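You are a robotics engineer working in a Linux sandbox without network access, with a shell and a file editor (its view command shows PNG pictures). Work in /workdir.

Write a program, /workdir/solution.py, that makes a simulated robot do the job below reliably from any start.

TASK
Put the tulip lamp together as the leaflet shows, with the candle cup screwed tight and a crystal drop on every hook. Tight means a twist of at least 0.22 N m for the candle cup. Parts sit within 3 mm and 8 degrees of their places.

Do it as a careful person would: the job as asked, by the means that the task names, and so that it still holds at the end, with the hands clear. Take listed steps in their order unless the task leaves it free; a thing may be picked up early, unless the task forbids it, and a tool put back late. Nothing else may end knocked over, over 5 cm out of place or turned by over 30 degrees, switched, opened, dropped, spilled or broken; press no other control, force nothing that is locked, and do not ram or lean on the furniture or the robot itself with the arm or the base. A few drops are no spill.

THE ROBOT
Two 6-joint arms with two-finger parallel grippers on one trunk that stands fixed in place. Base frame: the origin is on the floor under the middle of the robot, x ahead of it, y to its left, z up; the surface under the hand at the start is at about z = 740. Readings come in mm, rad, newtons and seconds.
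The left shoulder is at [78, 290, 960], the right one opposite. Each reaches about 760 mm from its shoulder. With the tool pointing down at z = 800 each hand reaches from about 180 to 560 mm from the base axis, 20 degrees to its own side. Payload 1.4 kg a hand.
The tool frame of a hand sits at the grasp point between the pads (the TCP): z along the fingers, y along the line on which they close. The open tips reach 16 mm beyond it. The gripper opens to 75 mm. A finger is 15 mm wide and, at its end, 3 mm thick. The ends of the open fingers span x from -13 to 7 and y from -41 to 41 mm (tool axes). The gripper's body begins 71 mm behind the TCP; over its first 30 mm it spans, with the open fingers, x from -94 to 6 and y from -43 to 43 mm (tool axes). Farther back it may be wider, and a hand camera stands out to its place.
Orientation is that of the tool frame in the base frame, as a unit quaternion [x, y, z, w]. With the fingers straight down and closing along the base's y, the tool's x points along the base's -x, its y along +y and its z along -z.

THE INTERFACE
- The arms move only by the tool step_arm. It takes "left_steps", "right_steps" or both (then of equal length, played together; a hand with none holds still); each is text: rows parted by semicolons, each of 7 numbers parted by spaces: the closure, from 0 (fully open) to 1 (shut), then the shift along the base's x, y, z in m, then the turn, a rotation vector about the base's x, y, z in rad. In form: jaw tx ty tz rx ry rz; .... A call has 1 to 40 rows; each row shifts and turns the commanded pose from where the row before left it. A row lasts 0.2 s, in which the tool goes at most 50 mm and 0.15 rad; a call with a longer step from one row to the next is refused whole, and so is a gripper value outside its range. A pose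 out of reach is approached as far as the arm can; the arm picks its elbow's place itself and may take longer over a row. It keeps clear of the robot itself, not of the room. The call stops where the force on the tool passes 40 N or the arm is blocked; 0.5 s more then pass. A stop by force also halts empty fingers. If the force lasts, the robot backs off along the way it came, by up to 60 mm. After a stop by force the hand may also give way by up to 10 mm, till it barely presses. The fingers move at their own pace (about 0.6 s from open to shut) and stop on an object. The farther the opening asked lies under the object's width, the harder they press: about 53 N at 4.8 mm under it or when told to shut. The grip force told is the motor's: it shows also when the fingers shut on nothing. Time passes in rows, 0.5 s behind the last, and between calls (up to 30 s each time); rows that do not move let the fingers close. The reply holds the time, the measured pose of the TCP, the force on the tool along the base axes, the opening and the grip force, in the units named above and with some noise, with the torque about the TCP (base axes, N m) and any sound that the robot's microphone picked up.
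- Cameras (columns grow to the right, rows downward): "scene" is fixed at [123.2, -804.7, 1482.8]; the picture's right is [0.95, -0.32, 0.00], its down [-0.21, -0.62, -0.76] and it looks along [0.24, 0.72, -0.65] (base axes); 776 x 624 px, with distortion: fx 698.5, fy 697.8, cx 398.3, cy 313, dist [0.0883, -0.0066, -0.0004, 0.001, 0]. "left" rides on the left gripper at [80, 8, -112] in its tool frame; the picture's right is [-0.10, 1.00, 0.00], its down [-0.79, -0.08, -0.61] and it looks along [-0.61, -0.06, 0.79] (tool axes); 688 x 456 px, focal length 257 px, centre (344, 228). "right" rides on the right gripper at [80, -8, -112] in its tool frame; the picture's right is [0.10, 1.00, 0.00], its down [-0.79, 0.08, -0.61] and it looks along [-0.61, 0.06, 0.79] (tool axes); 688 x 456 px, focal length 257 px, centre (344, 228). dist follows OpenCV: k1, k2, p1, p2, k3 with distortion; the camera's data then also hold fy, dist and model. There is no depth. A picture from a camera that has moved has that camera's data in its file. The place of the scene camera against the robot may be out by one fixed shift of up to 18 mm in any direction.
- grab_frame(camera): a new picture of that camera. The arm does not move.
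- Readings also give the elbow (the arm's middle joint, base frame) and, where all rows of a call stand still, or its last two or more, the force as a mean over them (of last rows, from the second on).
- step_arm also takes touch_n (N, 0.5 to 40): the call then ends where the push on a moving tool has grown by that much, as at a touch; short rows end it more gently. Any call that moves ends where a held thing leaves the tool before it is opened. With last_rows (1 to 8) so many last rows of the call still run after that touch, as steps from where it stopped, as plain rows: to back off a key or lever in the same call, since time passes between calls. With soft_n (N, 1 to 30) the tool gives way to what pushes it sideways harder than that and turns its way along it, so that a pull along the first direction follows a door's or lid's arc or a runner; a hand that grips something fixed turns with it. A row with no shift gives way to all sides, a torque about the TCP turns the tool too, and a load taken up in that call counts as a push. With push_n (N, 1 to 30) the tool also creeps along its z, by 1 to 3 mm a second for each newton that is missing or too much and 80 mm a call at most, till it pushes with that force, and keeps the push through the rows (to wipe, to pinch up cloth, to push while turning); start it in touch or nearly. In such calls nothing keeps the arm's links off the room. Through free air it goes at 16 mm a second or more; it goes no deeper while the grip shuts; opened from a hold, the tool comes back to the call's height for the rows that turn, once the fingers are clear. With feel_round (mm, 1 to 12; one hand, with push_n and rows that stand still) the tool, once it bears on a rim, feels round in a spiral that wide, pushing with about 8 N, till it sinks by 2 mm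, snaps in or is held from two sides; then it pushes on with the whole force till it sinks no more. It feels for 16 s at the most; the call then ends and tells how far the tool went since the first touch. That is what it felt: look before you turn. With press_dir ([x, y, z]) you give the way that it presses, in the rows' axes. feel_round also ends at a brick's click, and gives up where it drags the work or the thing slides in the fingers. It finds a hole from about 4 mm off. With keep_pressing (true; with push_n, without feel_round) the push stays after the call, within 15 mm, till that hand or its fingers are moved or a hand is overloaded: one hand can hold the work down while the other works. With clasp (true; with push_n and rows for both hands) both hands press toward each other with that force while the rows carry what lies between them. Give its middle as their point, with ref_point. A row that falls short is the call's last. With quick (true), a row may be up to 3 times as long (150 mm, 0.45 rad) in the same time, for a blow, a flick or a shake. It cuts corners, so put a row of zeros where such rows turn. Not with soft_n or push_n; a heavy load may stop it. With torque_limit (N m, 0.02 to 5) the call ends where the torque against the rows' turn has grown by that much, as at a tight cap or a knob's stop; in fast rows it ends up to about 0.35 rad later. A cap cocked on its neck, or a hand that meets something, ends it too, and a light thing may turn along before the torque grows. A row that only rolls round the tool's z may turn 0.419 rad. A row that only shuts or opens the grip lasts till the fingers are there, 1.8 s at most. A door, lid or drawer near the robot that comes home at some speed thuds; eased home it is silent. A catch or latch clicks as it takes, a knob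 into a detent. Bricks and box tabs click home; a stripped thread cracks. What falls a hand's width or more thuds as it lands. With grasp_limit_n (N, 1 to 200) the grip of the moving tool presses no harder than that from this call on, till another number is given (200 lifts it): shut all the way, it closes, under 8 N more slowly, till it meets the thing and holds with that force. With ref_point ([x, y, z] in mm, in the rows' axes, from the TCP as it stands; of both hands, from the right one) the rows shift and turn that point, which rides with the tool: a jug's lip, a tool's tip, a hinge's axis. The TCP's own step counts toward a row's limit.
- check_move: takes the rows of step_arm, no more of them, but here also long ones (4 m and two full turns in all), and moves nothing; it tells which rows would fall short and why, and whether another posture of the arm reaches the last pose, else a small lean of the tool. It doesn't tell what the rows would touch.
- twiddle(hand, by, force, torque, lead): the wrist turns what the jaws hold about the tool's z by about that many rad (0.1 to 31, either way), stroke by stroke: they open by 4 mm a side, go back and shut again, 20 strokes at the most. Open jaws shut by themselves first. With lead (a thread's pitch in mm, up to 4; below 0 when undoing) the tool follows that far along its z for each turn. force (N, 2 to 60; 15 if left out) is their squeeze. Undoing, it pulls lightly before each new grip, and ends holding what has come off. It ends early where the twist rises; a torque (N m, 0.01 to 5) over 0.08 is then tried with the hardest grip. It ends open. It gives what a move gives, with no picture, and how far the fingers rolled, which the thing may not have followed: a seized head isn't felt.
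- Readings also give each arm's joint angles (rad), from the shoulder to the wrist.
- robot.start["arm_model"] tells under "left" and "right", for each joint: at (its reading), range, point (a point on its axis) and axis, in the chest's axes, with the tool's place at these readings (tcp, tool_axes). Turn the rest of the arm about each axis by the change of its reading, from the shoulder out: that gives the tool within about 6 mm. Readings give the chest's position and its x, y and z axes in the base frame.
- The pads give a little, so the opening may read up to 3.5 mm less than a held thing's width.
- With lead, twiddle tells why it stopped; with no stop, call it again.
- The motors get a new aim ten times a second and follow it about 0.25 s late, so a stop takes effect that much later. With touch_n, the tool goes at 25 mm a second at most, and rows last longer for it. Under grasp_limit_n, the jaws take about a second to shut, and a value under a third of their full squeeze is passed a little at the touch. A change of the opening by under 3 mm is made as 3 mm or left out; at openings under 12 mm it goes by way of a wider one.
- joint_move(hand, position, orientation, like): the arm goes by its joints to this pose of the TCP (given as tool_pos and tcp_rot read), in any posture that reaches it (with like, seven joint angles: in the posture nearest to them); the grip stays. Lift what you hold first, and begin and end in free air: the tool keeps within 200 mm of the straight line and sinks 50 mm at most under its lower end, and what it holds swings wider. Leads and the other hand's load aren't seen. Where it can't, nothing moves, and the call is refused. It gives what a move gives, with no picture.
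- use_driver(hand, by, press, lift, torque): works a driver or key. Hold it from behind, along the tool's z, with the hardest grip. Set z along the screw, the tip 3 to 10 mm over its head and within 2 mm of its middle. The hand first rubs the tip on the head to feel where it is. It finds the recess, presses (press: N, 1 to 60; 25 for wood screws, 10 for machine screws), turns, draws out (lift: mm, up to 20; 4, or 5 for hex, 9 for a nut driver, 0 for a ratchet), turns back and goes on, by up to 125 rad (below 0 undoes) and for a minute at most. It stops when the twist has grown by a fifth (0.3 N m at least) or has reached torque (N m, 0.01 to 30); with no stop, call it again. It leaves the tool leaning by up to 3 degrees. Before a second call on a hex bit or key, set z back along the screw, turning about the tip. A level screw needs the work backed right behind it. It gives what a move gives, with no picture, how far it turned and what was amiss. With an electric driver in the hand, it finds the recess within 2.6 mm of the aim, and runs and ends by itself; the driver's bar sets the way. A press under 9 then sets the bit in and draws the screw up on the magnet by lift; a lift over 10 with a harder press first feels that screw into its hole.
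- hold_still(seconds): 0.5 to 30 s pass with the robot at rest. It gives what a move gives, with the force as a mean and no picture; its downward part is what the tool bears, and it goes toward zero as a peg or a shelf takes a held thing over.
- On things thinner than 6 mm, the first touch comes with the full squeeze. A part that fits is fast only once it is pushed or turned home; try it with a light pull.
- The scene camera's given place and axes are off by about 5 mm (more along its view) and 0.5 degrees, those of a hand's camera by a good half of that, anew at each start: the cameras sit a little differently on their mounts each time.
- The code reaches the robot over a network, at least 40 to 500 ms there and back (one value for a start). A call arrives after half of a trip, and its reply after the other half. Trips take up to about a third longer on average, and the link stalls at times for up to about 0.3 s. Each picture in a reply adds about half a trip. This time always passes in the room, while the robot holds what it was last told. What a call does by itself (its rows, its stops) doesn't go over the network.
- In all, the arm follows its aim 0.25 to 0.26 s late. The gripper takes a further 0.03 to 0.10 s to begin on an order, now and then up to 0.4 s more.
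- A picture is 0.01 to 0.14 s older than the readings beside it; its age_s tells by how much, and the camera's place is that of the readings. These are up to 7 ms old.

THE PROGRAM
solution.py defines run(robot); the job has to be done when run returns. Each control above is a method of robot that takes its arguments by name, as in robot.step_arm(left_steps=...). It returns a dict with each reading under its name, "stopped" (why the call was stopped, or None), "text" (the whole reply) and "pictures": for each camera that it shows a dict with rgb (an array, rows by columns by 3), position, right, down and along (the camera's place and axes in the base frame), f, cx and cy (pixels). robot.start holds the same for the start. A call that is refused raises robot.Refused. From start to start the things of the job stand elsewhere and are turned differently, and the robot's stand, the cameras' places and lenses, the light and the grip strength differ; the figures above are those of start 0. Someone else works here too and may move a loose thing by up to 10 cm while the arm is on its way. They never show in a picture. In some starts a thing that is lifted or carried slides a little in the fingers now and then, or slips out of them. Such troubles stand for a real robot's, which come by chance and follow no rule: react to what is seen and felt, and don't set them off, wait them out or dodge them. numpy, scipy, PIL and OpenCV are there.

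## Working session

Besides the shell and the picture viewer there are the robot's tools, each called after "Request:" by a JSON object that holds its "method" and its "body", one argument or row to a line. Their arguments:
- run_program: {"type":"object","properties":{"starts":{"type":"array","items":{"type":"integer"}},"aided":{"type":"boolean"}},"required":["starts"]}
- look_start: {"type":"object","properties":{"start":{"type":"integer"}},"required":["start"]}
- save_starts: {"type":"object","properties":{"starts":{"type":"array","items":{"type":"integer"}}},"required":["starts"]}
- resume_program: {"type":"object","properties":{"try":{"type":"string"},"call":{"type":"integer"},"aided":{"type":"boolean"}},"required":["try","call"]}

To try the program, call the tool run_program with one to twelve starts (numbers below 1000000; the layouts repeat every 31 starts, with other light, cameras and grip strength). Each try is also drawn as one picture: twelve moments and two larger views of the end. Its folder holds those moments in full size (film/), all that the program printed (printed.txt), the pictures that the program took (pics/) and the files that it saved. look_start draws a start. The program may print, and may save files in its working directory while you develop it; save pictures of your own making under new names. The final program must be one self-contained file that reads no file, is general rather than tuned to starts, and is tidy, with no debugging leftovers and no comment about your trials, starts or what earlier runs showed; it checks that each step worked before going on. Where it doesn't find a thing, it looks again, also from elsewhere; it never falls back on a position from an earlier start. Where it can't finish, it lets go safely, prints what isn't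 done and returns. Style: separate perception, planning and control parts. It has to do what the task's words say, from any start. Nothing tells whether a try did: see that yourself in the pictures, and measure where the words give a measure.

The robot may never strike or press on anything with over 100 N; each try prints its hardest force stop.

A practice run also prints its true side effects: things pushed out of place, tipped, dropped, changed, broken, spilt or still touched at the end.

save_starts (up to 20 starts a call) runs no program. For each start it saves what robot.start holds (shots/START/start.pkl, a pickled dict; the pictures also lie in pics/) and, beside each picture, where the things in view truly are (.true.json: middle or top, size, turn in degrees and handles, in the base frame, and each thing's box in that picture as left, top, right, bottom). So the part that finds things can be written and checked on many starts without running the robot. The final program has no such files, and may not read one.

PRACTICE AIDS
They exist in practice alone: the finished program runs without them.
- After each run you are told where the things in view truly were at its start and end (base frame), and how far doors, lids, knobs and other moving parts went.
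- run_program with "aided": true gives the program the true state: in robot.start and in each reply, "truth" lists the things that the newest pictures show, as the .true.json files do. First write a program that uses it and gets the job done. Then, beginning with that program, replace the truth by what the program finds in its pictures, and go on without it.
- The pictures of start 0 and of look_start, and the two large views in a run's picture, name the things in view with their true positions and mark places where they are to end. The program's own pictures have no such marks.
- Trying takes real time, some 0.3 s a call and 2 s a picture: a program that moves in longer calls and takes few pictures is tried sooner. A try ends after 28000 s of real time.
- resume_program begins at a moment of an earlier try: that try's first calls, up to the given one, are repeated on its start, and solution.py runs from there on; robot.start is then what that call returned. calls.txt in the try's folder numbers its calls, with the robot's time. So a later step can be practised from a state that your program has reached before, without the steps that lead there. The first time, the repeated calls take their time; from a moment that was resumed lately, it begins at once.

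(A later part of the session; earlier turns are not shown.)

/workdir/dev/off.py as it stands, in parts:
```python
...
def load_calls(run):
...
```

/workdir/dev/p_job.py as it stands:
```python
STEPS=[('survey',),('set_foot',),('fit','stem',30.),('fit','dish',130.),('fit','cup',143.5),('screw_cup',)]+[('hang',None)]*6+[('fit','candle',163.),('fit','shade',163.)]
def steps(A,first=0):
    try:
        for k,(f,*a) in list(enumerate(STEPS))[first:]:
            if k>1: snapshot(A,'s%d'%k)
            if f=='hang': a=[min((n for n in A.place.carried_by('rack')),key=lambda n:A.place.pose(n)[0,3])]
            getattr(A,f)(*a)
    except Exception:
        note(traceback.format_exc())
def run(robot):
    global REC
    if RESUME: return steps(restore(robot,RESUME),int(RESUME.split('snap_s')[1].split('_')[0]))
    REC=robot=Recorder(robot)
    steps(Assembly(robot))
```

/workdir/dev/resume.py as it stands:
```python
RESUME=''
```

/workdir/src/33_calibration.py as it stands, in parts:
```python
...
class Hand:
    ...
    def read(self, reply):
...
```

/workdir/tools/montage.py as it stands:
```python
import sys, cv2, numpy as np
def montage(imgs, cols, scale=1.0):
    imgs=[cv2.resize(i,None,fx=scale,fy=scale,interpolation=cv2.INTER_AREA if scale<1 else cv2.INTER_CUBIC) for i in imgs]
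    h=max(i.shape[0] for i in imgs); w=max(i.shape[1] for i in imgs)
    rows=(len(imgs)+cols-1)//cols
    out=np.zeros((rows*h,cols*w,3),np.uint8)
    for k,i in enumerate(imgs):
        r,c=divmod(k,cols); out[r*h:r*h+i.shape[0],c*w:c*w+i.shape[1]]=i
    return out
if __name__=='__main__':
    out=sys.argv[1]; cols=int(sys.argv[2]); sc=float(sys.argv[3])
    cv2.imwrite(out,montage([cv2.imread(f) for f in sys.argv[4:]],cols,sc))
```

```bash
cd /workdir && tail -32 runs/030_start62/log.txt | head -16 | cut -c1-330; grep -B3 -A3 REPLY runs/030_start66/log.txt | cut -c1-330; grep -A2 -B8 INHAND runs/030_start65/log.txt | cut -c1-200; python3 - <<'E'
exec(open('/workdir/dev/off.py').read())
for s in (62,63,64,65,66,68,69,70):
    C=load_calls(f'runs/030_start{s}')
    print(s,[(n,r['left_gripper_force'],r['right_gripper_force']) for n,k,a,r in C if k=='step_arm' and 'grasp_limit_n' in a and (5<r['left_opening']<9 or 5<r['right_opening']<9)][:1])
E
```

```text
  29    61s   19c    jaws L (0, 200) -> 7.3
  30    63s   19c REPLY step_arm stopped in row 7 (left hand): the held thing left the tool; the commanded pose is now the measured one | left joints allow a turn about the tool's z of: [2.094, -1.92] stopped in row 7 (left hand): the held thing left the tool; the commanded pose is now the measured one
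  31    64s   19c    follow L miss[-28.5  15.6 -66.2] q[ 3 75 51 81  4 -2] bias[-4  2 -3  4 -2 -1] load[367 272  99   3] F[ 0  0 -2] stopped in row 7 (left hand): the held thing left the tool; the commanded pose is now the measured one
  31    64s   19c    !! pick_up the left hand met something
  31    64s   19c   !! move_to the left hand met something
  31    64s   19c  !! set_foot the left hand met something
  31    64s   19c Traceback (most recent call last):
  File "solution.py", line 2353, in steps
    getattr(A,f)(*a)
    ~~~~~~~~~~~~^^^^
  File "solution.py", line 2278, in g
    try: r=f(self,*a,**k)
           ~^^^^^^^^^^^^^
  File "solution.py", line 2054, in set_foot
    self.move_to("foot", spot)
    ~~~~~~~~~~~~^^^^^^^^^^^^^^
 154   264s   38c   look LR fo:49/729 sh:12/23 di:45/438 ra:75/635 le:56/183 cu:70/369 | cup[ -0.1   0.3 143.2] lean0.8 TRUE c[1. 0.] z144.0 t0 ft0
 155   267s   38c  follow L miss[ 1.7  1.4 -2.7] q[ -4   1   8 -10   1   0] bias[-1  1 -3 -9  1 -1] load[26 16  4  0] F[ 3 -3  1] 
 155   267s   38c  let_go L Hold foot [..6]
 156   268s   38c REPLY step_arm None | left hand out of reach, approached as far as the arm can: row 1 (row 1: the arm can't take that pose from this posture; short by 0.0 mm and 0.052 rad) left joints allow a turn about the tool's z of: [2.269, -1.92]
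 157   269s   38c   jaws L (75,) -> 74.8
 159   272s   38c   follow L miss[-3.6  1.2 -1.7] q[ 3 -2  5 10 -1  0] bias[-1  1 -1 -6  1 -1] load[0 0 0 0] F[-2  2 -2] 
 161   272s   39c   search shade False 
  77   129s   25c      nudge [12.   0.5] [-0.7 -2.   0.8  1.  -1.4 -0.1]
  78   131s   25c      nudge [12.   0.1] [-0.3 -0.  -0.5  1.4 -1.6 -1.1]
  79   132s   25c      nudge [12.   0.5] [ 0.5  0.1  0.3 -0.1 -0.1  0.4]
  80   133s   25c      nudge [12.   1.9] [ 0.2  0.  -1.   2.2  1.1 -0.2]
  81   134s   25c      nudge [12.   1.2] [-0.3 -0.7  0.4  1.7 -0.5 -0. ]
  81   134s   25c     trim L False 2.81
  82   136s   25c    jaws L (0, 200) -> 28.6
  83   138s   25c    follow L miss[13.1 -5.7  9.2] q[ -1 -10  -4 -48   0   0] bias[-1  4  1 37  0 -1] load[23 16  5 -1] F[ 0 -1 -1] 
  84   138s   25c     search_in_hand INHAND dish True 0.40
  84   138s   26c    look L fo:56/297 di:56/258 ra:70/185 | dish[-10.2 197.9  22.2] lean3.3 TRUE c[-11. 198.] z18.0 t3 ft0
  84   138s   26c   park R
62 [(29, 53.3, 40.6)]
63 [(29, 41.1, 57.5)]
64 [(29, 42.7, 56.3)]
65 [(29, 44.0, 59.1)]
66 [(30, 37.5, 52.9)]
68 [(29, 38.1, 51.0)]
69 [(30, 44.4, 57.9)]
70 [(28, 35.3, 49.5)]
```

```bash
cd /workdir; ls; wc -l src/*.py dev/*.py; cat mk.sh build.sh
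```

```text
build.sh
dev
mk.sh
pics
runs
shots
solution.py
src
start0
tools
view
    22 src/00_head.py
   110 src/10_geometry.py
   245 src/20_shapes.py
    54 src/25_parts.py
   138 src/27_robot.py
   280 src/30_vision.py
   126 src/33_calibration.py
   155 src/35_search.py
   195 src/40_world.py
   333 src/50_planning.py
   157 src/60_control.py
   198 src/70_skills.py
   205 src/80_job.py
    10 dev/crop.py
    24 dev/harness.py
    39 dev/kin.py
    81 dev/off.py
    17 dev/ov.py
    32 dev/p_calib.py
    52 dev/p_closeup.py
    15 dev/p_ctl.py
    27 dev/p_dead.py
    17 dev/p_grip.py
    25 dev/p_id.py
    38 dev/p_id2.py
    28 dev/p_id3.py
    14 dev/p_job.py
    20 dev/p_res.py
    11 dev/p_survey.py
    23 dev/probe.py
     1 dev/resume.py
    13 dev/t1.py
    15 dev/t_all.py
    12 dev/t_det.py
    13 dev/t_det2.py
     5 dev/t_edge.py
    19 dev/t_err.py
    43 dev/t_err2.py
    12 dev/t_f.py
    31 dev/t_f2.py
    10 dev/t_fit.py
    11 dev/t_gap.py
    50 dev/t_refine.py
    31 dev/t_shape.py
     5 dev/t_sur.py
    21 dev/t_top.py
    84 dev/trace.py
  3067 total
#!/bin/bash
# mk.sh [snapshot path under runs/]: dev build
cd /workdir; echo "RESUME='$1'" > dev/resume.py; ./build.sh dev/harness.py dev/trace.py dev/p_job.py dev/resume.py
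#!/bin/bash
# build.sh [dev files...]: concatenates the sources (and optional dev code) into solution.py
cd /workdir
python3 - "$@" <<'P'
import sys,glob
parts=[open(f).read().strip('\n') for f in sorted(glob.glob('src/*.py'))+sys.argv[1:]]
open('solution.py','w').write('\n\n\n'.join(parts)+'\n')
P
python3 -m py_compile solution.py && rm -rf __pycache__ && wc -l solution.py
```

```bash
cd /workdir; cat src/50_planning.py
```

```text
# ======================================================================
# Planning: room to move
# ======================================================================

AMPLE = 30.0                    # gaps wider than this are all the same
ARM_GUARD, TRUNK_GUARD = 36.0, 8.0      # what the robot itself keeps between its parts


def gap(a, b, guard=0.0):
    """The gap between two solids, each a shape with its pose, less a guard."""
    (shape_a, T_a), (shape_b, T_b), ample = a, b, AMPLE + guard
    least = np.linalg.norm(apply(T_a, shape_a.middle) - apply(T_b, shape_b.middle)) - shape_a.size - shape_b.size
    if least < ample:
        a_in_b = inverse(T_b) @ T_a
        least = shape_b.distance(apply(a_in_b, shape_a.middle)[None], np.inf)[0] - shape_a.size
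        if least < ample:
            least = min(shape_b.distance(apply(a_in_b, shape_a.cloud), ample).min(),
                        shape_a.distance(apply(inverse(a_in_b), shape_b.cloud), ample).min())
    return least - guard


def height_over_table(solid):
    shape, T = solid
    return (shape.cloud @ T[2, :3]).min() + T[2, 3] - TABLE_Z


def load_of(hand):
    """What a hand holds, as a shape with its pose in the tool frame."""
    return hand.held and (hand.held.shape, hand.held.frame.local())


def arm_solids(hand, q, opening, load=None):
    """The fingers, palm, camera, wrist, forearm, upper arm and, if any, the load."""
    T = hand.tool_at(q)
    links = hand.kinematics.link_solids(hand.calibration.true_joints(q))[::-1]
    return ([(finger_shape(round(opening)), T), (PALM, T), (STALK, T)] + links
            + ([(load[0], T @ load[1])] if load else []))


def present_solids(hand):
    return arm_solids(hand, hand.q, hand.opening, load_of(hand))


class Clearance:
    """Measures how far one arm, with its load, keeps from everything else.

    The fingers may touch the things in `felt`, the load those in `met`; "table" may be among them.
    """

    def __init__(self, place, hand, opening, load=None, felt=(), met=(), absent=(), other_arm=()):
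        self.hand, self.opening, self.load, self.felt, self.met = hand, opening, load, felt, met
        self.things = {name: (body.shape, body.frame.world()) for name, body in place.things.items()
                       if name not in absent and all(body is not each.held for each in place.hands)}
        self.other_arm = list(other_arm)

    def __call__(self, q, needed=-np.inf):
        """The least gap at a posture; the search ends at one under `needed`."""
        least = AMPLE
        for k, solid in enumerate(arm_solids(self.hand, q, self.opening, self.load)):
            spared = self.felt if k == 0 else self.met if k == 6 else ()
            if "table" not in spared:
                least = min(least, height_over_table(solid))
            others = ([(other, ARM_GUARD) for other in self.other_arm]
                      + [(other, 0.0) for name, other in self.things.items() if name not in spared]
                      + [((part, np.eye(4)), TRUNK_GUARD) for part in TRUNK if k not in (4, 5)])
            for other, guard in others:
                if least < needed:
                    return least
                least = min(least, gap(solid, other, guard))
        return least

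    def allows(self, path, margin):
        order = sorted(range(len(path)), key=lambda k: (k + 1) % 3)
        return all(self.hand.kinematics.slack(path[k]) > 0 and self(path[k], margin) >= margin for k in order)


def densified(corners, step=0.045):
    """The postures along straight pieces in joint space, without the first."""
    weights = np.array([1.3, 1.3, 1.0, 0.7, 0.6, 0.35])
    return [q for a, b in zip(corners, corners[1:])
            for q in np.linspace(a, b, int(np.linalg.norm((b - a) * weights) / step) + 2)[1:]]


def straight(hand, start, end, step=8.0):
    """The postures that take the tool straight from one pose to another, or None."""
    d = difference(start, end)
    count = int(max(np.linalg.norm(d[:3]), 100 * np.linalg.norm(d[3:])) / step) + 1
    path = [hand.posture_for(blend(start, end, k / count)) for k in range(1, count + 1)]
    return path if all(hand.kinematics.slack(q) > 0 for q in path) else None


def route(clearance, goal):
    """A free way from the present posture to another, or None."""
    start = clearance.hand.q
    raised = np.array([0, -1.0, 0.15, 0.6, 0, 0])
    ways = [[]] + [vias for lift in (0.12, 0.25, 0.45) for vias in (
        [goal + lift * raised], [start + lift * raised], [start + lift * raised, goal + lift * raised])]
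    dice = np.random.default_rng(0)
    for _ in range(60):
        detour = dice.uniform(0, 0.6) * raised + dice.normal(0, (0.25, 0.2, 0.25, 0.35, 0.35, 0.3))
        ways += [[(start + goal) / 2 + detour], [start + detour / 2, goal + detour / 2]]
    ends = min(clearance(start), clearance(goal)) - 1.5
    for margin, tried in ((min(ends, 22), ways[:10]), (min(ends, 12), ways), (min(ends, 5), ways)):
        for vias in tried:
            path = densified([start] + vias + [goal])
            if clearance.allows(path, margin):
                return path
    return None


def strain(hand, q):
    """How much a posture is to be avoided; infinite if it can't be had."""
    slack = hand.kinematics.slack(q)
    if slack < 0.06:
        return np.inf
    return 0.1 / slack + 0.6 * (q[4] - np.pi / 2) ** 2 + 0.08 * q[5] ** 2


def crowding(least_gap, needed=3.0):
    return np.inf if least_gap < needed else 8 / least_gap


def cheapest(candidates, surcharge):
    """The best of some (cost, item) pairs, once a costly surcharge is added to the promising ones."""
    best_cost, best = np.inf, None
    for cost, item in sorted(candidates, key=lambda candidate: candidate[0]):
        if cost + 0.5 >= best_cost:
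            break
        cost += surcharge(item)
        if cost < best_cost:
            best_cost, best = cost, item
    return best_cost, best


# ======================================================================
# Planning: where to take hold and how to put down
# ======================================================================

# The tool's pose on an upright part, the fingers' opening before and at the grip, and a cost.
Hold = namedtuple("Hold", "tool opening width cost")
Pick = namedtuple("Pick", "hand hold tool")     # the tool's pose is in the part's frame
STANDOFF = 50.0


def hold_on_axis(height, tilt, pad=(0, 0, 0)):
    """The tool pose that has this point between the pads on the part's axis."""
    return pose(UP * height, tool_axes(0, tilt * DEG)) @ pose(-np.array(pad, float))


def pinch_on_rim(swing, side):
    """The tool pose that has the shade's flared lip between the pads, swung in the plane of that lip."""
    flare = rotation([0, -SHADE_FLARE, 0]) @ np.diag([-1.0, 1, -1]) @ rotation(UP * side * 90 * DEG)
    return pose((-SHADE_LIP[0], 0, SHADE_LIP[1]), flare @ rotation([0, swing * DEG, 0])) @ pose((-swing / 20, 0, -9.5))


def holds_of(kind):
    if kind == "foot":
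        return [Hold(hold_on_axis(122, tilt), 45, 7.8, abs(tilt - 25) / 60) for tilt in (0, 15, 30, 45, 60, 70)]
    if kind == "stem":
        return [Hold(hold_on_axis(56, tilt, (0, 0, 4)), 68, 37.5, abs(tilt - 40) / 50) for tilt in (15, 30, 40, 50, 60, 68)]
    if kind == "dish":
        return [Hold(hold_on_axis(6.5, tilt, (tilt / 14, 0, 12.5)), 48, 32, tilt / 60) for tilt in (0, 10, 20, 30, 40, 50)]
    if kind == "cup":
        return [Hold(hold_on_axis(28, tilt, (0, 0, 7)), 75, 55, tilt / 30) for tilt in (0, 15, 30, 45)]
    if kind == "candle":
        return [Hold(hold_on_axis(52, tilt, (0, 0, 4)), 48, 20, abs(tilt - 35) / 50) for tilt in (15, 25, 35, 45, 55, 65)]
    if kind == "drop":
        return [Hold(hold_on_axis(height, tilt, (0, 0, 7)), 34, 14.5, abs(tilt - 57) / 20 + abs(height - 34) / 20)
                for tilt in (47, 52, 57, 62) for height in (34, 38)]
    return [Hold(pinch_on_rim(swing, side), 26, 5, 0.5 * (swing / 30) ** 2) for swing in (0, 15, 30, 45, 58) for side in (1, -1)]


def backed_off(tool, distance=STANDOFF):
    return shifted(tool, -distance * tool[:3, 2])


def drawn_back(hand, tool, distance=STANDOFF):
    """The tool backed off, and tilted outward if the arm is too short for that."""
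    tool = backed_off(tool, distance)
    axis = unit(np.cross(tool[:3, 3] - hand.base(), UP))
    for tilt in np.linspace(0, distance / 150, 6):
        tilted = turned(tool, tilt * axis, tool[:3, 3])
        if hand.kinematics.slack(hand.posture_for(tilted)) > 0.05:
            return tilted
    return tool


def on_cup(T, hold, turn):
    return upright(T[0, 3], T[1, 3], turn, T[2, 3]) @ hold.tool


def hanging_pose(hook, turn):
    """Where a drop hangs. A hook's pose lies on the dish's axis, with x along the hook."""
    return hook @ upright(HOOK[1, 0], 0, turn, HOOK[1, 1] - EYE_PLAY - EYE_HEIGHT)


def longest_run(flags):
    """The indices of the longest unbroken stretch of true flags that lie on a circle."""
    best, run = [], []
    for k in list(range(len(flags))) * 2:
        run = (run + [k])[-len(flags):] if flags[k] else []
        best = max(best, run, key=len)
    return best


class Planner:
    """Chooses holds, places and viewpoints."""

    def __init__(self, place):
        self.place = place

    def pick(self, name, later, hands=None, holds=None):
        """The best way to take a thing. `later` tells what a hand's hold costs further on."""
        place, T = self.place, self.place.pose(name)
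        turns = np.r_[-5, 0, 5, 175, 180, 185] if kind_of(name) == "drop" else np.arange(0, 360, 10)
        candidates = []
        for hand, hold in product(hands or place.hands, holds or holds_of(kind_of(name))):
            tools = [upright(0, 0, turn * DEG, 0) @ hold.tool for turn in turns]
            costs = np.array([strain(hand, hand.posture_for(T @ tool)) for tool in tools])
            if np.isfinite(costs).any():
                costs += hold.cost + later(hand, hold)
                candidates += [(cost, Pick(hand, hold, tool)) for cost, tool in zip(costs, tools) if cost < np.inf]

        def surcharge(pick):
            hand, hold, tool = pick.hand, pick.hold, T @ pick.tool
            clearance = Clearance(place, hand, hold.opening, felt=[name, "table"])
            postures = [hand.posture_for(each) for each in (tool, drawn_back(hand, tool, 25), drawn_back(hand, tool))]
            if min(hand.kinematics.slack(q) for q in postures + [hand.posture_for(shifted(tool, 30 * UP))]) < 0.03:
                return np.inf
            return crowding(min(clearance(q, 3) for q in postures))
        return cheapest(candidates, surcharge)[1]

    def put(self, hand, name, grip, opening, goals, approach, met, absent=()):
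        """The best of some poses for a part that has the pose `grip` in the hand, with its cost.

        The part comes to its goal from `approach`, given in its own axes, and may touch those in `met`.
        """
        load, back = (self.place.things[name].shape, grip), inverse(grip)
        loaded = Clearance(self.place, hand, opening, load, met=met, absent=[name, *absent])

        def postures(goal):
            tool = goal @ back
            return [hand.posture_for(T) for T in (tool, goal @ pose(approach) @ back)]
        candidates = [(max(strain(hand, q) for q in postures(goal)), goal) for goal in goals
                      if strain(hand, hand.posture_for(goal @ back)) < np.inf]
        return cheapest([each for each in candidates if each[0] < np.inf],
                        lambda goal: crowding(min(loaded(q, 2) for q in postures(goal)), 2))

    def turning(self, wanted):
        """A hand and hold that turn the cup clockwise, with the turn to begin at and the longest stroke."""
        T, step = self.place.pose("cup"), 10 * DEG
        candidates = []
        for hand, hold in product(self.place.hands, holds_of("cup")):
            postures = [hand.posture_for(on_cup(T, hold, k * step)) for k in range(36)]
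            run = longest_run([strain(hand, q) < 2.2 for q in postures])
            if len(run) > 3:
                candidates.append((hold.cost + max(wanted / step / len(run), 1), (hand, hold, postures, run)))

        def surcharge(candidate):
            hand, hold, postures, run = candidate
            clearance = Clearance(self.place, hand, hold.opening, felt=["cup"])
            before, run[:] = len(run), longest_run([k in run and clearance(postures[k], 6) >= 6 for k in range(36)])
            return max(wanted / step / len(run), 1) - max(wanted / step / before, 1) if len(run) > 3 else np.inf
        best = cheapest(candidates, surcharge)[1]
        if best is None:
            raise Trouble("no hand can turn the cup")
        hand, hold, _, run = best
        stroke = min(wanted, (len(run) - 1) * step)
        return hand, hold, run[0] * step + ((len(run) - 1) * step + stroke) / 2, stroke

    def hanging(self, hand, name, grip, opening, hooks, absent=()):
        """The best pose at which to leave a drop on one of these hooks, with its cost."""
        inward = np.sign((inverse(grip)[:3, 2])[0])
        goals = [hanging_pose(hook, (90 + 90 * inward + twist) * DEG) for hook in hooks for twist in (-14, 0, 14)]
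        return self.put(hand, name, grip, opening, goals, (-33 * inward, 0, 13), ["dish"], absent)

    def viewpoint(self, hand, points, beside, keep_off=(), across=None):
        """A posture from which a hand's camera sees these points well, if given across this line of sight."""
        place, target = self.place, np.mean(points, axis=0)
        mount = hand.calibration.mount.local()
        clearance = Clearance(place, hand, hand.opening, load_of(hand), other_arm=beside + list(keep_off))
        screens = list(clearance.things.values()) + beside
        eyes = [target + distance * (np.cos(rise) * level(azimuth) + np.sin(rise) * UP) for distance in (170, 220, 290)
                for rise in np.array([8, 22, 40]) * DEG for azimuth in np.arange(0, 360, 15) * DEG]
        tools = [pose(eye, tool_axes(heading(target - eye) + aside * DEG, tilt * DEG)) @ pose(-mount[:3, 3])
                 for eye in eyes if np.hypot(*(eye - hand.base())[:2]) < 520
                 for aside, tilt in product((-32, 0, 32), (10, 30, 50, 70))]

        def cost_of(tool):
            camera = tool @ mount
            local = apply(inverse(camera), points)
            slopes = np.abs(local[:, :2]) / np.maximum(local[:, 2:], 1)
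            if (slopes > (1.1, 0.75)).any():
                return np.inf
            sight = target - camera[:3, 3]
            alike = 0 if across is None else (unit(sight * (1, 1, 0)) @ unit(across * (1, 1, 0))) ** 2
            return np.linalg.norm(sight) / 100 + 3 * alike + 1.5 * unit(sight)[2] ** 2 + 0.5 * slopes.max()
        options = [(cost_of(tool), tool) for tool in tools]
        options = [(cost, hand.posture_for(tool)) for cost, tool in options if cost < np.inf]
        candidates = [(cost + strain(hand, q), q) for cost, q in options] + [(cost_of(hand.tool()) - 0.6, hand.q)]

        def surcharge(q):
            tool = hand.tool_at(q)
            eye, hidden = apply(tool, mount[:3, 3]), np.zeros(len(points), bool)
            fronts = points + 22 * unit(eye - points)
            for shape, T in screens + [(finger_shape(round(hand.opening), 3), tool), (PALM, tool)]:
                hidden |= shape.hides(apply(inverse(T), eye), apply(inverse(T), fronts))
            return np.inf if hidden.mean() > 0.7 else 5 * hidden.mean() + crowding(clearance(q, 14), 14)
        return cheapest([each for each in candidates if each[0] < np.inf], surcharge)[1]

    def free_spots(self, radius, absent):
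        """Places on the table with this much room round them, and the room that each has."""
        grid = Grid((260, -420), (620, 421), 15.0)
        room = np.full(len(grid.points), 150.0)
        for name, body in self.place.things.items():
            if name not in absent and all(body is not hand.held for hand in self.place.hands):
                local = inverse(body.frame.world())
                for z in (5, 35, 110):
                    room = np.minimum(room, body.shape.distance(apply(local, grid.points + z * UP), 150))
        good = (room > radius) & (self.place.table.margin(grid.points) > min(radius, 60) + 12)
        return grid.points[good], room[good]

    def lamp_spot(self):
        """Where to build: within one hand's reach from above and the other's from the side, with room."""
        spots, room = self.free_spots(66, ["foot"])
        if not len(spots):
            raise Trouble("there is no room for the lamp")
        near, far = np.sort([np.hypot(*(spots - hand.base())[:, :2].T) for hand in self.place.hands], axis=0)
        to_rack = min(self.place.hands, key=lambda hand: np.linalg.norm(hand.base() - self.place.pose("rack")[:3, 3]))
        hanging = np.hypot(*(spots - to_rack.base())[:, :2].T)
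        cost = (np.maximum(near - 385, 0) / 50 + np.maximum(near - 480, 0) / 10 + np.maximum(300 - near, 0) / 40 + np.maximum(far - 540, 0) / 50
                + np.maximum(450 - hanging, 0) / 15 + (np.maximum(130 - room, 0) / 45) ** 2)
        return spots[np.argmin(cost)]
```

```bash
cd /workdir; cat src/70_skills.py src/80_job.py dev/p_job.py
```

```text
# ======================================================================
# Skills: looking, moving, taking and fitting
# ======================================================================

# Where the left hand looks over the table from: x, y, z, then heading and tilt in degrees.
SURVEY = [(300, 170, 1010, -30, 8), (440, 330, 1000, -20, 20), (330, 330, 1040, 12, 14), (250, 400, 1000, -10, 5)]
GRIP_FORCES = {"shade": 25, "candle": 20, "drop": 25}            # N; the other parts get the full squeeze


def survey_posture(hand, stop):
    x, y, z, azimuth, tilt = stop
    return hand.kinematics.joints(pose((x, y * hand.side, z), tool_axes(azimuth * DEG * hand.side, tilt * DEG)))


class Worker:
    """What the robot can do with any of the things."""

    def __init__(self, robot):
        self.place = Workplace(robot)
        self.planner = Planner(self.place)
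        self.motion = Motion(robot, self.place.hands)

    # ---- moving

    def travel(self, hand, q, give_way=True):
        """Go to a posture through free air; the other arm makes way if it has to."""
        place, other = self.place, self.place.other(hand)
        beside = present_solids(other)
        in_the_way = min(gap(a, b, ARM_GUARD) for a in arm_solids(hand, q, hand.opening, load_of(hand)) for b in beside) < 12
        path = None if in_the_way and give_way else route(
            Clearance(place, hand, hand.opening, load_of(hand), other_arm=beside), q)
        if path is None and give_way:
            self.park(other)
            return self.travel(hand, q, give_way=False)
        if path is None:
            raise Trouble(f"the {hand.name} arm has no free way")
        if self.motion.follow(hand, path, 150.0 if hand.held else 220.0):
            raise Trouble(f"the {hand.name} arm was stopped on its way")

    def park(self, hand):
        self.travel(hand, survey_posture(hand, SURVEY[-1]), give_way=False)

    def reach(self, hand, *tools, speed=80.0, free=True):
        """Take the tool along straight lines. Unless it moves `free`, it goes on pressing at the end."""
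        path = []
        for start, end in zip((hand.tool(),) + tools, tools):
            piece = straight(hand, start, end)
            if piece is None:
                raise Trouble(f"the {hand.name} arm can't reach there")
            path += piece
        if self.motion.follow(hand, path, speed, free):
            raise Trouble(f"the {hand.name} hand met something")

    def withdraw(self, hand, distance=STANDOFF):
        self.reach(hand, drawn_back(hand, hand.tool(), distance))

    def trim(self, hand, point, target, way, tolerance):
        """Nudge the wrist till a point of the tool frame lies on the line through `target` along `way`."""
        across = np.eye(3) - np.outer(way, way)
        for attempt in range(6):
            here = apply(hand.tool(), point)
            error = across @ (target - here)
            if np.linalg.norm(error) < tolerance or np.linalg.norm(error) > 8 or attempt == 5:
                return np.linalg.norm(error) < tolerance
            change = np.linalg.lstsq(across @ hand.point_jacobian(here)[:, 3:5], error, rcond=None)[0]
            self.motion.nudge(hand, np.r_[0, 0, 0, np.clip(change, -0.012, 0.012), 0])

    # ---- looking

    def survey(self):
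        """Look over the whole table."""
        place, pictures = self.place, self.motion.robot.start["pictures"]
        views = []
        if place.table is None:
            views = [place.view(hand, pictures[hand.name]) for hand in place.hands] + [place.view(None, pictures["scene"])]
            for hand, view in zip(place.hands, views):
                place.gauge_camera(hand, view)
        for hand in place.hands:
            self.motion.jaws(hand, 0)
            self.park(hand)
        for hand in place.hands:
            for stop in SURVEY:
                self.travel(hand, survey_posture(hand, stop))
                views.append(place.view(hand))
            place.gauge_camera(hand, views[-1])
        place.survey(views + [place.view()])

    def look(self, *hands):
        """Bring the estimate up to date from these hands' cameras. Returns each thing's support."""
        place = self.place
        for hand in place.hands:
            if hand.held:
                place.loosen(hand.held.name, (1.5, 0.4, 1.5, 0.015, 0.04, 0.015), np.eye(4))
        views = [place.view(hand) for hand in hands]
        support = place.refine(views)
        astray = [name for name, body in place.things.items() if body.frame.parent is None and support[name].doubtful()]
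        found = [name for name in astray if place.search(name, views, place.pose(name)[:3, 3])]
        found += [hand for hand in hands if hand.held and support[hand.held.name].share() < 0.45
                  and place.search_in_hand(hand, views, support[hand.held.name])]
        if found:
            support = place.refine(views)
        return support

    def watch(self, hand, points, worker_postures):
        """Put the other hand where its camera sees these points from the side."""
        other = self.place.other(hand)
        beside, *later = [arm_solids(hand, q, hand.opening, load_of(hand)) for q in worker_postures]
        eye = apply(hand.tool_at(worker_postures[0]), CAMERA_PLACE)
        q = self.planner.viewpoint(other, np.array(points), beside, sum(later, []), np.mean(points, axis=0) - eye)
        if q is not None and np.abs(q - other.q).max() > 0.01:
            self.travel(other, q, give_way=False)

    # ---- taking and leaving

    def pick_up(self, name, later, hands=None, holds=None):
        """Take a thing and lift it clear. Returns the hand and its hold."""
        place = self.place
        for _ in range(5):
            pick = self.planner.pick(name, later, hands, holds)
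            if pick is None:
                raise Trouble(f"the {name} is out of reach")
            if self.approach(name, pick) and self.close_on(name, pick):
                self.reach(pick.hand, shifted(pick.hand.tool(), 32 * UP))
                if self.look(pick.hand)[name].sure() and self.holds(pick.hand, pick.hold):
                    return pick.hand, pick.hold
                raise Trouble(f"the {name} slipped out")
        raise Trouble(f"the {name} couldn't be taken")

    def approach(self, name, pick):
        """Bring the open fingers round a thing. Returns False if it has been moved."""
        place, (hand, hold, on_part) = self.place, pick
        planned = place.pose(name)
        tool = planned @ on_part
        self.motion.jaws(hand, hold.opening)
        self.travel(hand, hand.posture_for(drawn_back(hand, tool)))
        for distance in (14, 0):
            seen = self.look(hand)[name].sure()
            if not seen or np.linalg.norm(place.pose(name)[:3, 3] - planned[:3, 3]) > 12:
                self.reach(hand, drawn_back(hand, tool))
                return False
            tool = place.pose(name) @ on_part
            self.reach(hand, drawn_back(hand, tool, distance))
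        self.trim(hand, np.zeros(3), tool[:3, 3], tool[:3, 2], 1.5)
        return True

    def close_on(self, name, pick):
        place, (hand, hold, on_part) = self.place, pick
        self.motion.jaws(hand, 0, GRIP_FORCES.get(kind_of(name), 200))
        if not self.holds(hand, hold):
            self.motion.jaws(hand, hold.opening)
            self.withdraw(hand)
            return False
        grip = inverse(hand.tool()) @ place.pose(name)
        grip[1, 3] -= (grip @ on_part)[1, 3]
        hand.held = place.things[name]
        place.attach(name, hand.frame, grip, loose(1.0, 0.02))
        return True

    @staticmethod
    def holds(hand, hold):
        return max(hold.width - 5, 0.4) < hand.opening < hold.width + 3

    def let_go(self, hand, hold, parent, spread):
        """Open the fingers, take the thing as resting on `parent`, and draw back."""
        place, name = self.place, hand.held.name
        T = place.pose(name)
        hand.held = None
        self.motion.jaws(hand, hold.opening)
        self.motion.relax(hand)
        if parent is None:
            place.stand(name, T, 3.0)
        else:
            place.attach(name, place.things[parent].frame, inverse(place.pose(parent)) @ T, spread)
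        self.withdraw(hand, 35)

    def move_to(self, name, spot):
        """Stand a thing at another place on the table."""
        planner = self.planner
        goals = [upright(*spot[:2], turn * DEG) for turn in range(0, 360, 10)]

        def put(hand, grip, hold):
            return planner.put(hand, name, grip, hold.opening, goals, 30 * UP, ["table"])
        hand, hold = self.pick_up(name, lambda hand, hold: put(hand, inverse(hold.tool), hold)[0])
        goal = put(hand, hand.held.frame.local(), hold)[1]
        self.travel(hand, self.posture_with(hand, shifted(goal, 30 * UP)))
        self.look(hand)
        self.reach(hand, self.tool_with(hand, shifted(goal, -1.5 * UP)), speed=40.0, free=False)
        self.let_go(hand, hold, None, None)
        if not self.look(hand)[name].sure():
            raise Trouble(f"the {name} isn't where it was put")

    @staticmethod
    def tool_with(hand, T):
        """The tool's pose at which what it holds has this one."""
        return T @ inverse(hand.held.frame.local())

    def posture_with(self, hand, T):
        return hand.posture_for(self.tool_with(hand, T))
# ======================================================================
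# The job
# ======================================================================

# The heights on the foot at which a part's lower end is clear of the lamp, and at which it begins to fit.
TOPS = {"stem": ROD_TOP, "dish": ROD_TOP, "cup": ROD_TOP, "candle": SEATS["cup"] + 40, "shade": SEATS["candle"] + 82}
ENTRIES = dict(TOPS, shade=SEATS["cup"] + 36)
THREAD_START = 143.5


class Assembly(Worker):
    """The steps of the leaflet."""

    HOVER = 7.0
    TIGHT, AMPLY_TIGHT = 0.33, 0.45     # N m over the wrist's own friction; 0.22 is asked for

    def __init__(self, robot):
        super().__init__(robot)
        self.hung = {}                  # the number of each drop's hook

    def on_axis(self, height, turn=0.0):
        return self.place.pose("foot") @ upright(0, 0, turn, height)

    def set_foot(self):
        spot = self.planner.lamp_spot()
        if np.linalg.norm(spot - self.place.pose("foot")[:3, 3]) > 20:
            self.move_to("foot", spot)

    # ---- parts that go on the lamp's axis

    def bring(self, name):
        """Take a part and hold it over the lamp, watched by the other hand. Returns hand, hold and turn."""
        goals = [self.on_axis(SEATS[name], turn * DEG) for turn in range(0, 360, 10)]
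        rise = TOPS[name] + 18 - SEATS[name]

        def put(hand, grip, hold):
            return self.planner.put(hand, name, grip, hold.opening, goals, rise * UP, self.place.family("foot"))
        hand, hold = self.pick_up(name, lambda hand, hold: put(hand, inverse(hold.tool), hold)[0])
        goal = put(hand, hand.held.frame.local(), hold)[1]
        if goal is None:
            raise Trouble(f"the {name} can't be brought to the lamp")
        postures = [self.posture_with(hand, T) for T in (shifted(goal, rise * UP), goal)]
        self.travel(hand, postures[0])
        self.watch(hand, [self.on_axis(ENTRIES[name] + z)[:3, 3] for z in (-25, -5, 10, 30)], postures)
        return hand, hold, heading((inverse(self.place.pose("foot")) @ goal)[:, 0])

    def enter(self, name, hand, turn, depth):
        """Line a held part up with the lamp's axis and lower it this far past the entry."""
        place = self.place
        self.look(*place.hands)
        for _ in range(4):
            heights = [z + self.HOVER for z in (TOPS[name], ENTRIES[name]) if TABLE_Z + z < place.pose(name)[2, 3]]
            self.reach(hand, *(self.tool_with(hand, self.on_axis(z, turn))
                               for z in heights + [ENTRIES[name] + self.HOVER]), speed=50.0)
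            for _ in range(3):
                self.look(*place.hands)
                before, mouth = hand.q, place.pose(name)[:3, 3]
                sinking = hand.point_jacobian(mouth)[:, 1]
                self.trim(hand, hand.held.frame.local()[:3, 3], self.on_axis(ENTRIES[name])[:3, 3], unit(sinking), 0.5)
                if np.abs(hand.q - before).max() < 0.004:
                    break
            sink = (ENTRIES[name] - depth + TABLE_Z - place.pose(name)[2, 3]) / sinking[2]
            self.motion.follow(hand, [hand.q + [0, sink, 0, 0, 0, 0]], 20.0, free=False)
            self.look(*place.hands)
            if place.pose(name)[2, 3] < TABLE_Z + ENTRIES[name] - 3.5:
                return
        raise Trouble(f"the {name} doesn't go on")

    def fit(self, name, seat):
        hand, hold, turn = self.bring(name)
        self.enter(name, hand, turn, 8.0)
        self.reach(hand, self.tool_with(hand, self.on_axis(seat - 2, turn)), speed=50.0, free=False)
        self.let_go(hand, hold, "foot", (1, 1, 3, 0.02, 0.02, 0.05))
        self.look(*self.place.hands)

    # ---- turning the cup

    def swing(self, hand, hold, start, end, speed=300.0, free=False):
        """Take the hand round the cup from one turn to another."""
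        T = self.place.pose("cup")
        turns = np.linspace(start, end, int(abs(end - start) / 0.1) + 2)[1:]
        self.reach(hand, *(on_cup(T, hold, turn) for turn in turns), speed=speed, free=free)

    def get_round_cup(self, hand, hold, turn):
        tool = inverse(self.place.pose("foot")) @ on_cup(self.place.pose("cup"), hold, turn)
        if not self.approach("foot", Pick(hand, hold, tool)):
            raise Trouble("the lamp has been moved")

    def grip_cup(self, hand, hold):
        self.motion.jaws(hand, 0)
        if not self.holds(hand, hold):
            raise Trouble("the fingers missed the cup")

    def release_cup(self, hand, hold, turned_by):
        """Open the fingers and see how the lamp stands. Returns how far it has turned more than expected."""
        place = self.place
        self.motion.jaws(hand, hold.opening)
        place.stand("foot", place.pose("foot") @ upright(0, 0, turned_by, 0), 3.0)
        views = [place.view(hand)]
        place.refine(views)
        extra = hook_turn(views, place.pose("dish"))
        place.stand("foot", place.pose("foot") @ upright(0, 0, extra, 0), 2.0)
        place.loosen("cup", (0, 0, 1, 0, 0, 0))
        place.refine(views, (5, 3, 2))
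        return extra

    def screw_cup(self):
        """Run the cup down till the lamp turns along; then bear down on it and tighten it."""
        hand, hold, start, stroke = self.planner.turning(210 * DEG)
        self.get_round_cup(hand, hold, start)
        twists = []
        for count in range(int(12 * np.pi / stroke)):
            if count:
                self.swing(hand, hold, start - stroke, start, free=True)
            self.grip_cup(hand, hold)
            self.swing(hand, hold, start, start - stroke)
            twists.append(self.motion.twist(hand))
            dragged = abs(self.release_cup(hand, hold, 0.0)) > 10 * DEG
            if (dragged or twists[-1] > np.median(twists) + 0.09) and count * stroke > 3 * np.pi:
                self.swing(hand, hold, start - stroke, start - stroke / 4, free=True)
                if self.tighten(hand, hold, start - stroke / 4, start - stroke, min(np.median(twists), 0.15)):
                    self.withdraw(hand, 40)
                    return
        raise Trouble("the cup doesn't get tight")

    def tighten(self, hand, hold, start, end, friction):
        self.grip_cup(hand, hold)
        turns, twist = np.arange(start, end, -8 * DEG), 0.0
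        for k, (before, after) in enumerate(zip(turns, turns[1:])):
            if k in (0, 5):
                self.motion.bear_down(hand, 18 if k == 0 else 26)
            self.swing(hand, hold, before, after, speed=100.0)
            twist = max(twist, self.motion.twist(hand) - friction)
            if twist > self.AMPLY_TIGHT:
                break
        self.motion.bear_down(hand, 0)
        self.release_cup(hand, hold, 0.0)
        return twist > self.TIGHT

    def turn_lamp(self, angle):
        """Turn the whole lamp clockwise, the way that tightens the cup."""
        while angle > 3 * DEG:
            hand, hold, start, stroke = self.planner.turning(angle)
            self.get_round_cup(hand, hold, start)
            self.grip_cup(hand, hold)
            self.swing(hand, hold, start, start - stroke, speed=100.0)
            self.release_cup(hand, hold, -stroke)
            self.withdraw(hand, 40)
            angle -= stroke

    # ---- drops

    def hook(self, number, turn=0.0):
        return self.place.pose("dish") @ upright(0, 0, number * 60 * DEG + turn, 0)

    def free_hooks(self):
        return [number for number in range(6) if number not in self.hung.values()]

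    def present_hook(self, hand, name, hold):
        """Turn the lamp, if need be, till a free hook faces this hand."""
        step = 10 * DEG
        costs = np.array([self.planner.hanging(hand, name, inverse(hold.tool), hold.opening, [self.hook(0, k * step)],
                                               list(self.hung))[0] for k in range(36)])
        if not np.isfinite(costs).any():
            raise Trouble("no hook can be reached")
        ease = np.maximum(costs.min() + 1.0 - costs, 0) ** 0.5
        gains = [sum(ease[(6 * number - k) % 36] for number in self.free_hooks()) for k in range(36)]
        if gains[0] < 0.4:
            self.turn_lamp(np.argmax(gains - np.arange(36) / 30) * step)

    def hang(self, name):
        place, planner = self.place, self.planner
        pick = planner.pick(name, lambda hand, hold: 0)
        if pick is None:
            raise Trouble(f"{name} is out of reach")
        self.present_hook(pick.hand, name, pick.hold)

        def put(hand, grip, hold):
            return planner.hanging(hand, name, grip, hold.opening, [self.hook(k) for k in self.free_hooks()])
        hand, hold = self.pick_up(name, lambda hand, hold: put(hand, inverse(hold.tool), hold)[0])
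        goal = put(hand, hand.held.frame.local(), hold)[1]
        if goal is None:
            raise Trouble(f"{name} can't be brought to a hook")
        number = min(self.free_hooks(), key=lambda k: np.linalg.norm(hanging_pose(self.hook(k), 0)[:3, 3] - goal[:3, 3]))
        turn = heading((inverse(self.hook(number)) @ goal)[:, 0])

        def eye_at(r, z):
            return self.tool_with(hand, self.hook(number) @ upright(r, 0, turn, z - EYE_HEIGHT))
        valley, tip = HOOK[1:]
        postures = [hand.posture_for(eye_at(*each)) for each in (tip + (22, 1), valley)]
        self.travel(hand, postures[0])
        self.watch(hand, apply(self.hook(number), [(r, 0, z) for r, z in (valley, tip, tip + (8, 0), valley - (0, 25))]), postures)
        self.look(*place.hands)
        self.reach(hand, eye_at(*tip + (7, 1)), speed=40.0)
        self.look(*place.hands)
        eye = apply(hand.held.frame.local(), EYE_HEIGHT * UP)
        self.trim(hand, eye, apply(self.hook(number), (tip[0], 0, tip[1])), self.hook(number)[:3, 0], 1.2)
        self.reach(hand, eye_at(*tip + (-1, -0.5)), eye_at(*valley + (0.5, 0.5)), speed=25.0)
        self.look(*place.hands)
        self.reach(hand, eye_at(*valley - (0, EYE_PLAY)), speed=25.0)
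        self.let_go(hand, hold, "dish", loose(2, 0.05))
        place.attach(name, place.things["dish"].frame, hanging_pose(upright(0, 0, number * 60 * DEG, 0), turn),
                     (2, 2, 2, 0.05, 0.05, 0.2))
        self.look(*place.hands)
        self.hung[name] = number
STEPS=[('survey',),('set_foot',),('fit','stem',30.),('fit','dish',130.),('fit','cup',143.5),('screw_cup',)]+[('hang',None)]*6+[('fit','candle',163.),('fit','shade',163.)]
def steps(A,first=0):
    try:
        for k,(f,*a) in list(enumerate(STEPS))[first:]:
            if k>1: snapshot(A,'s%d'%k)
            if f=='hang': a=[min((n for n in A.place.carried_by('rack')),key=lambda n:A.place.pose(n)[0,3])]
            getattr(A,f)(*a)
    except Exception:
        note(traceback.format_exc())
def run(robot):
    global REC
    if RESUME: return steps(restore(robot,RESUME),int(RESUME.split('snap_s')[1].split('_')[0]))
    REC=robot=Recorder(robot)
    steps(Assembly(robot))
```

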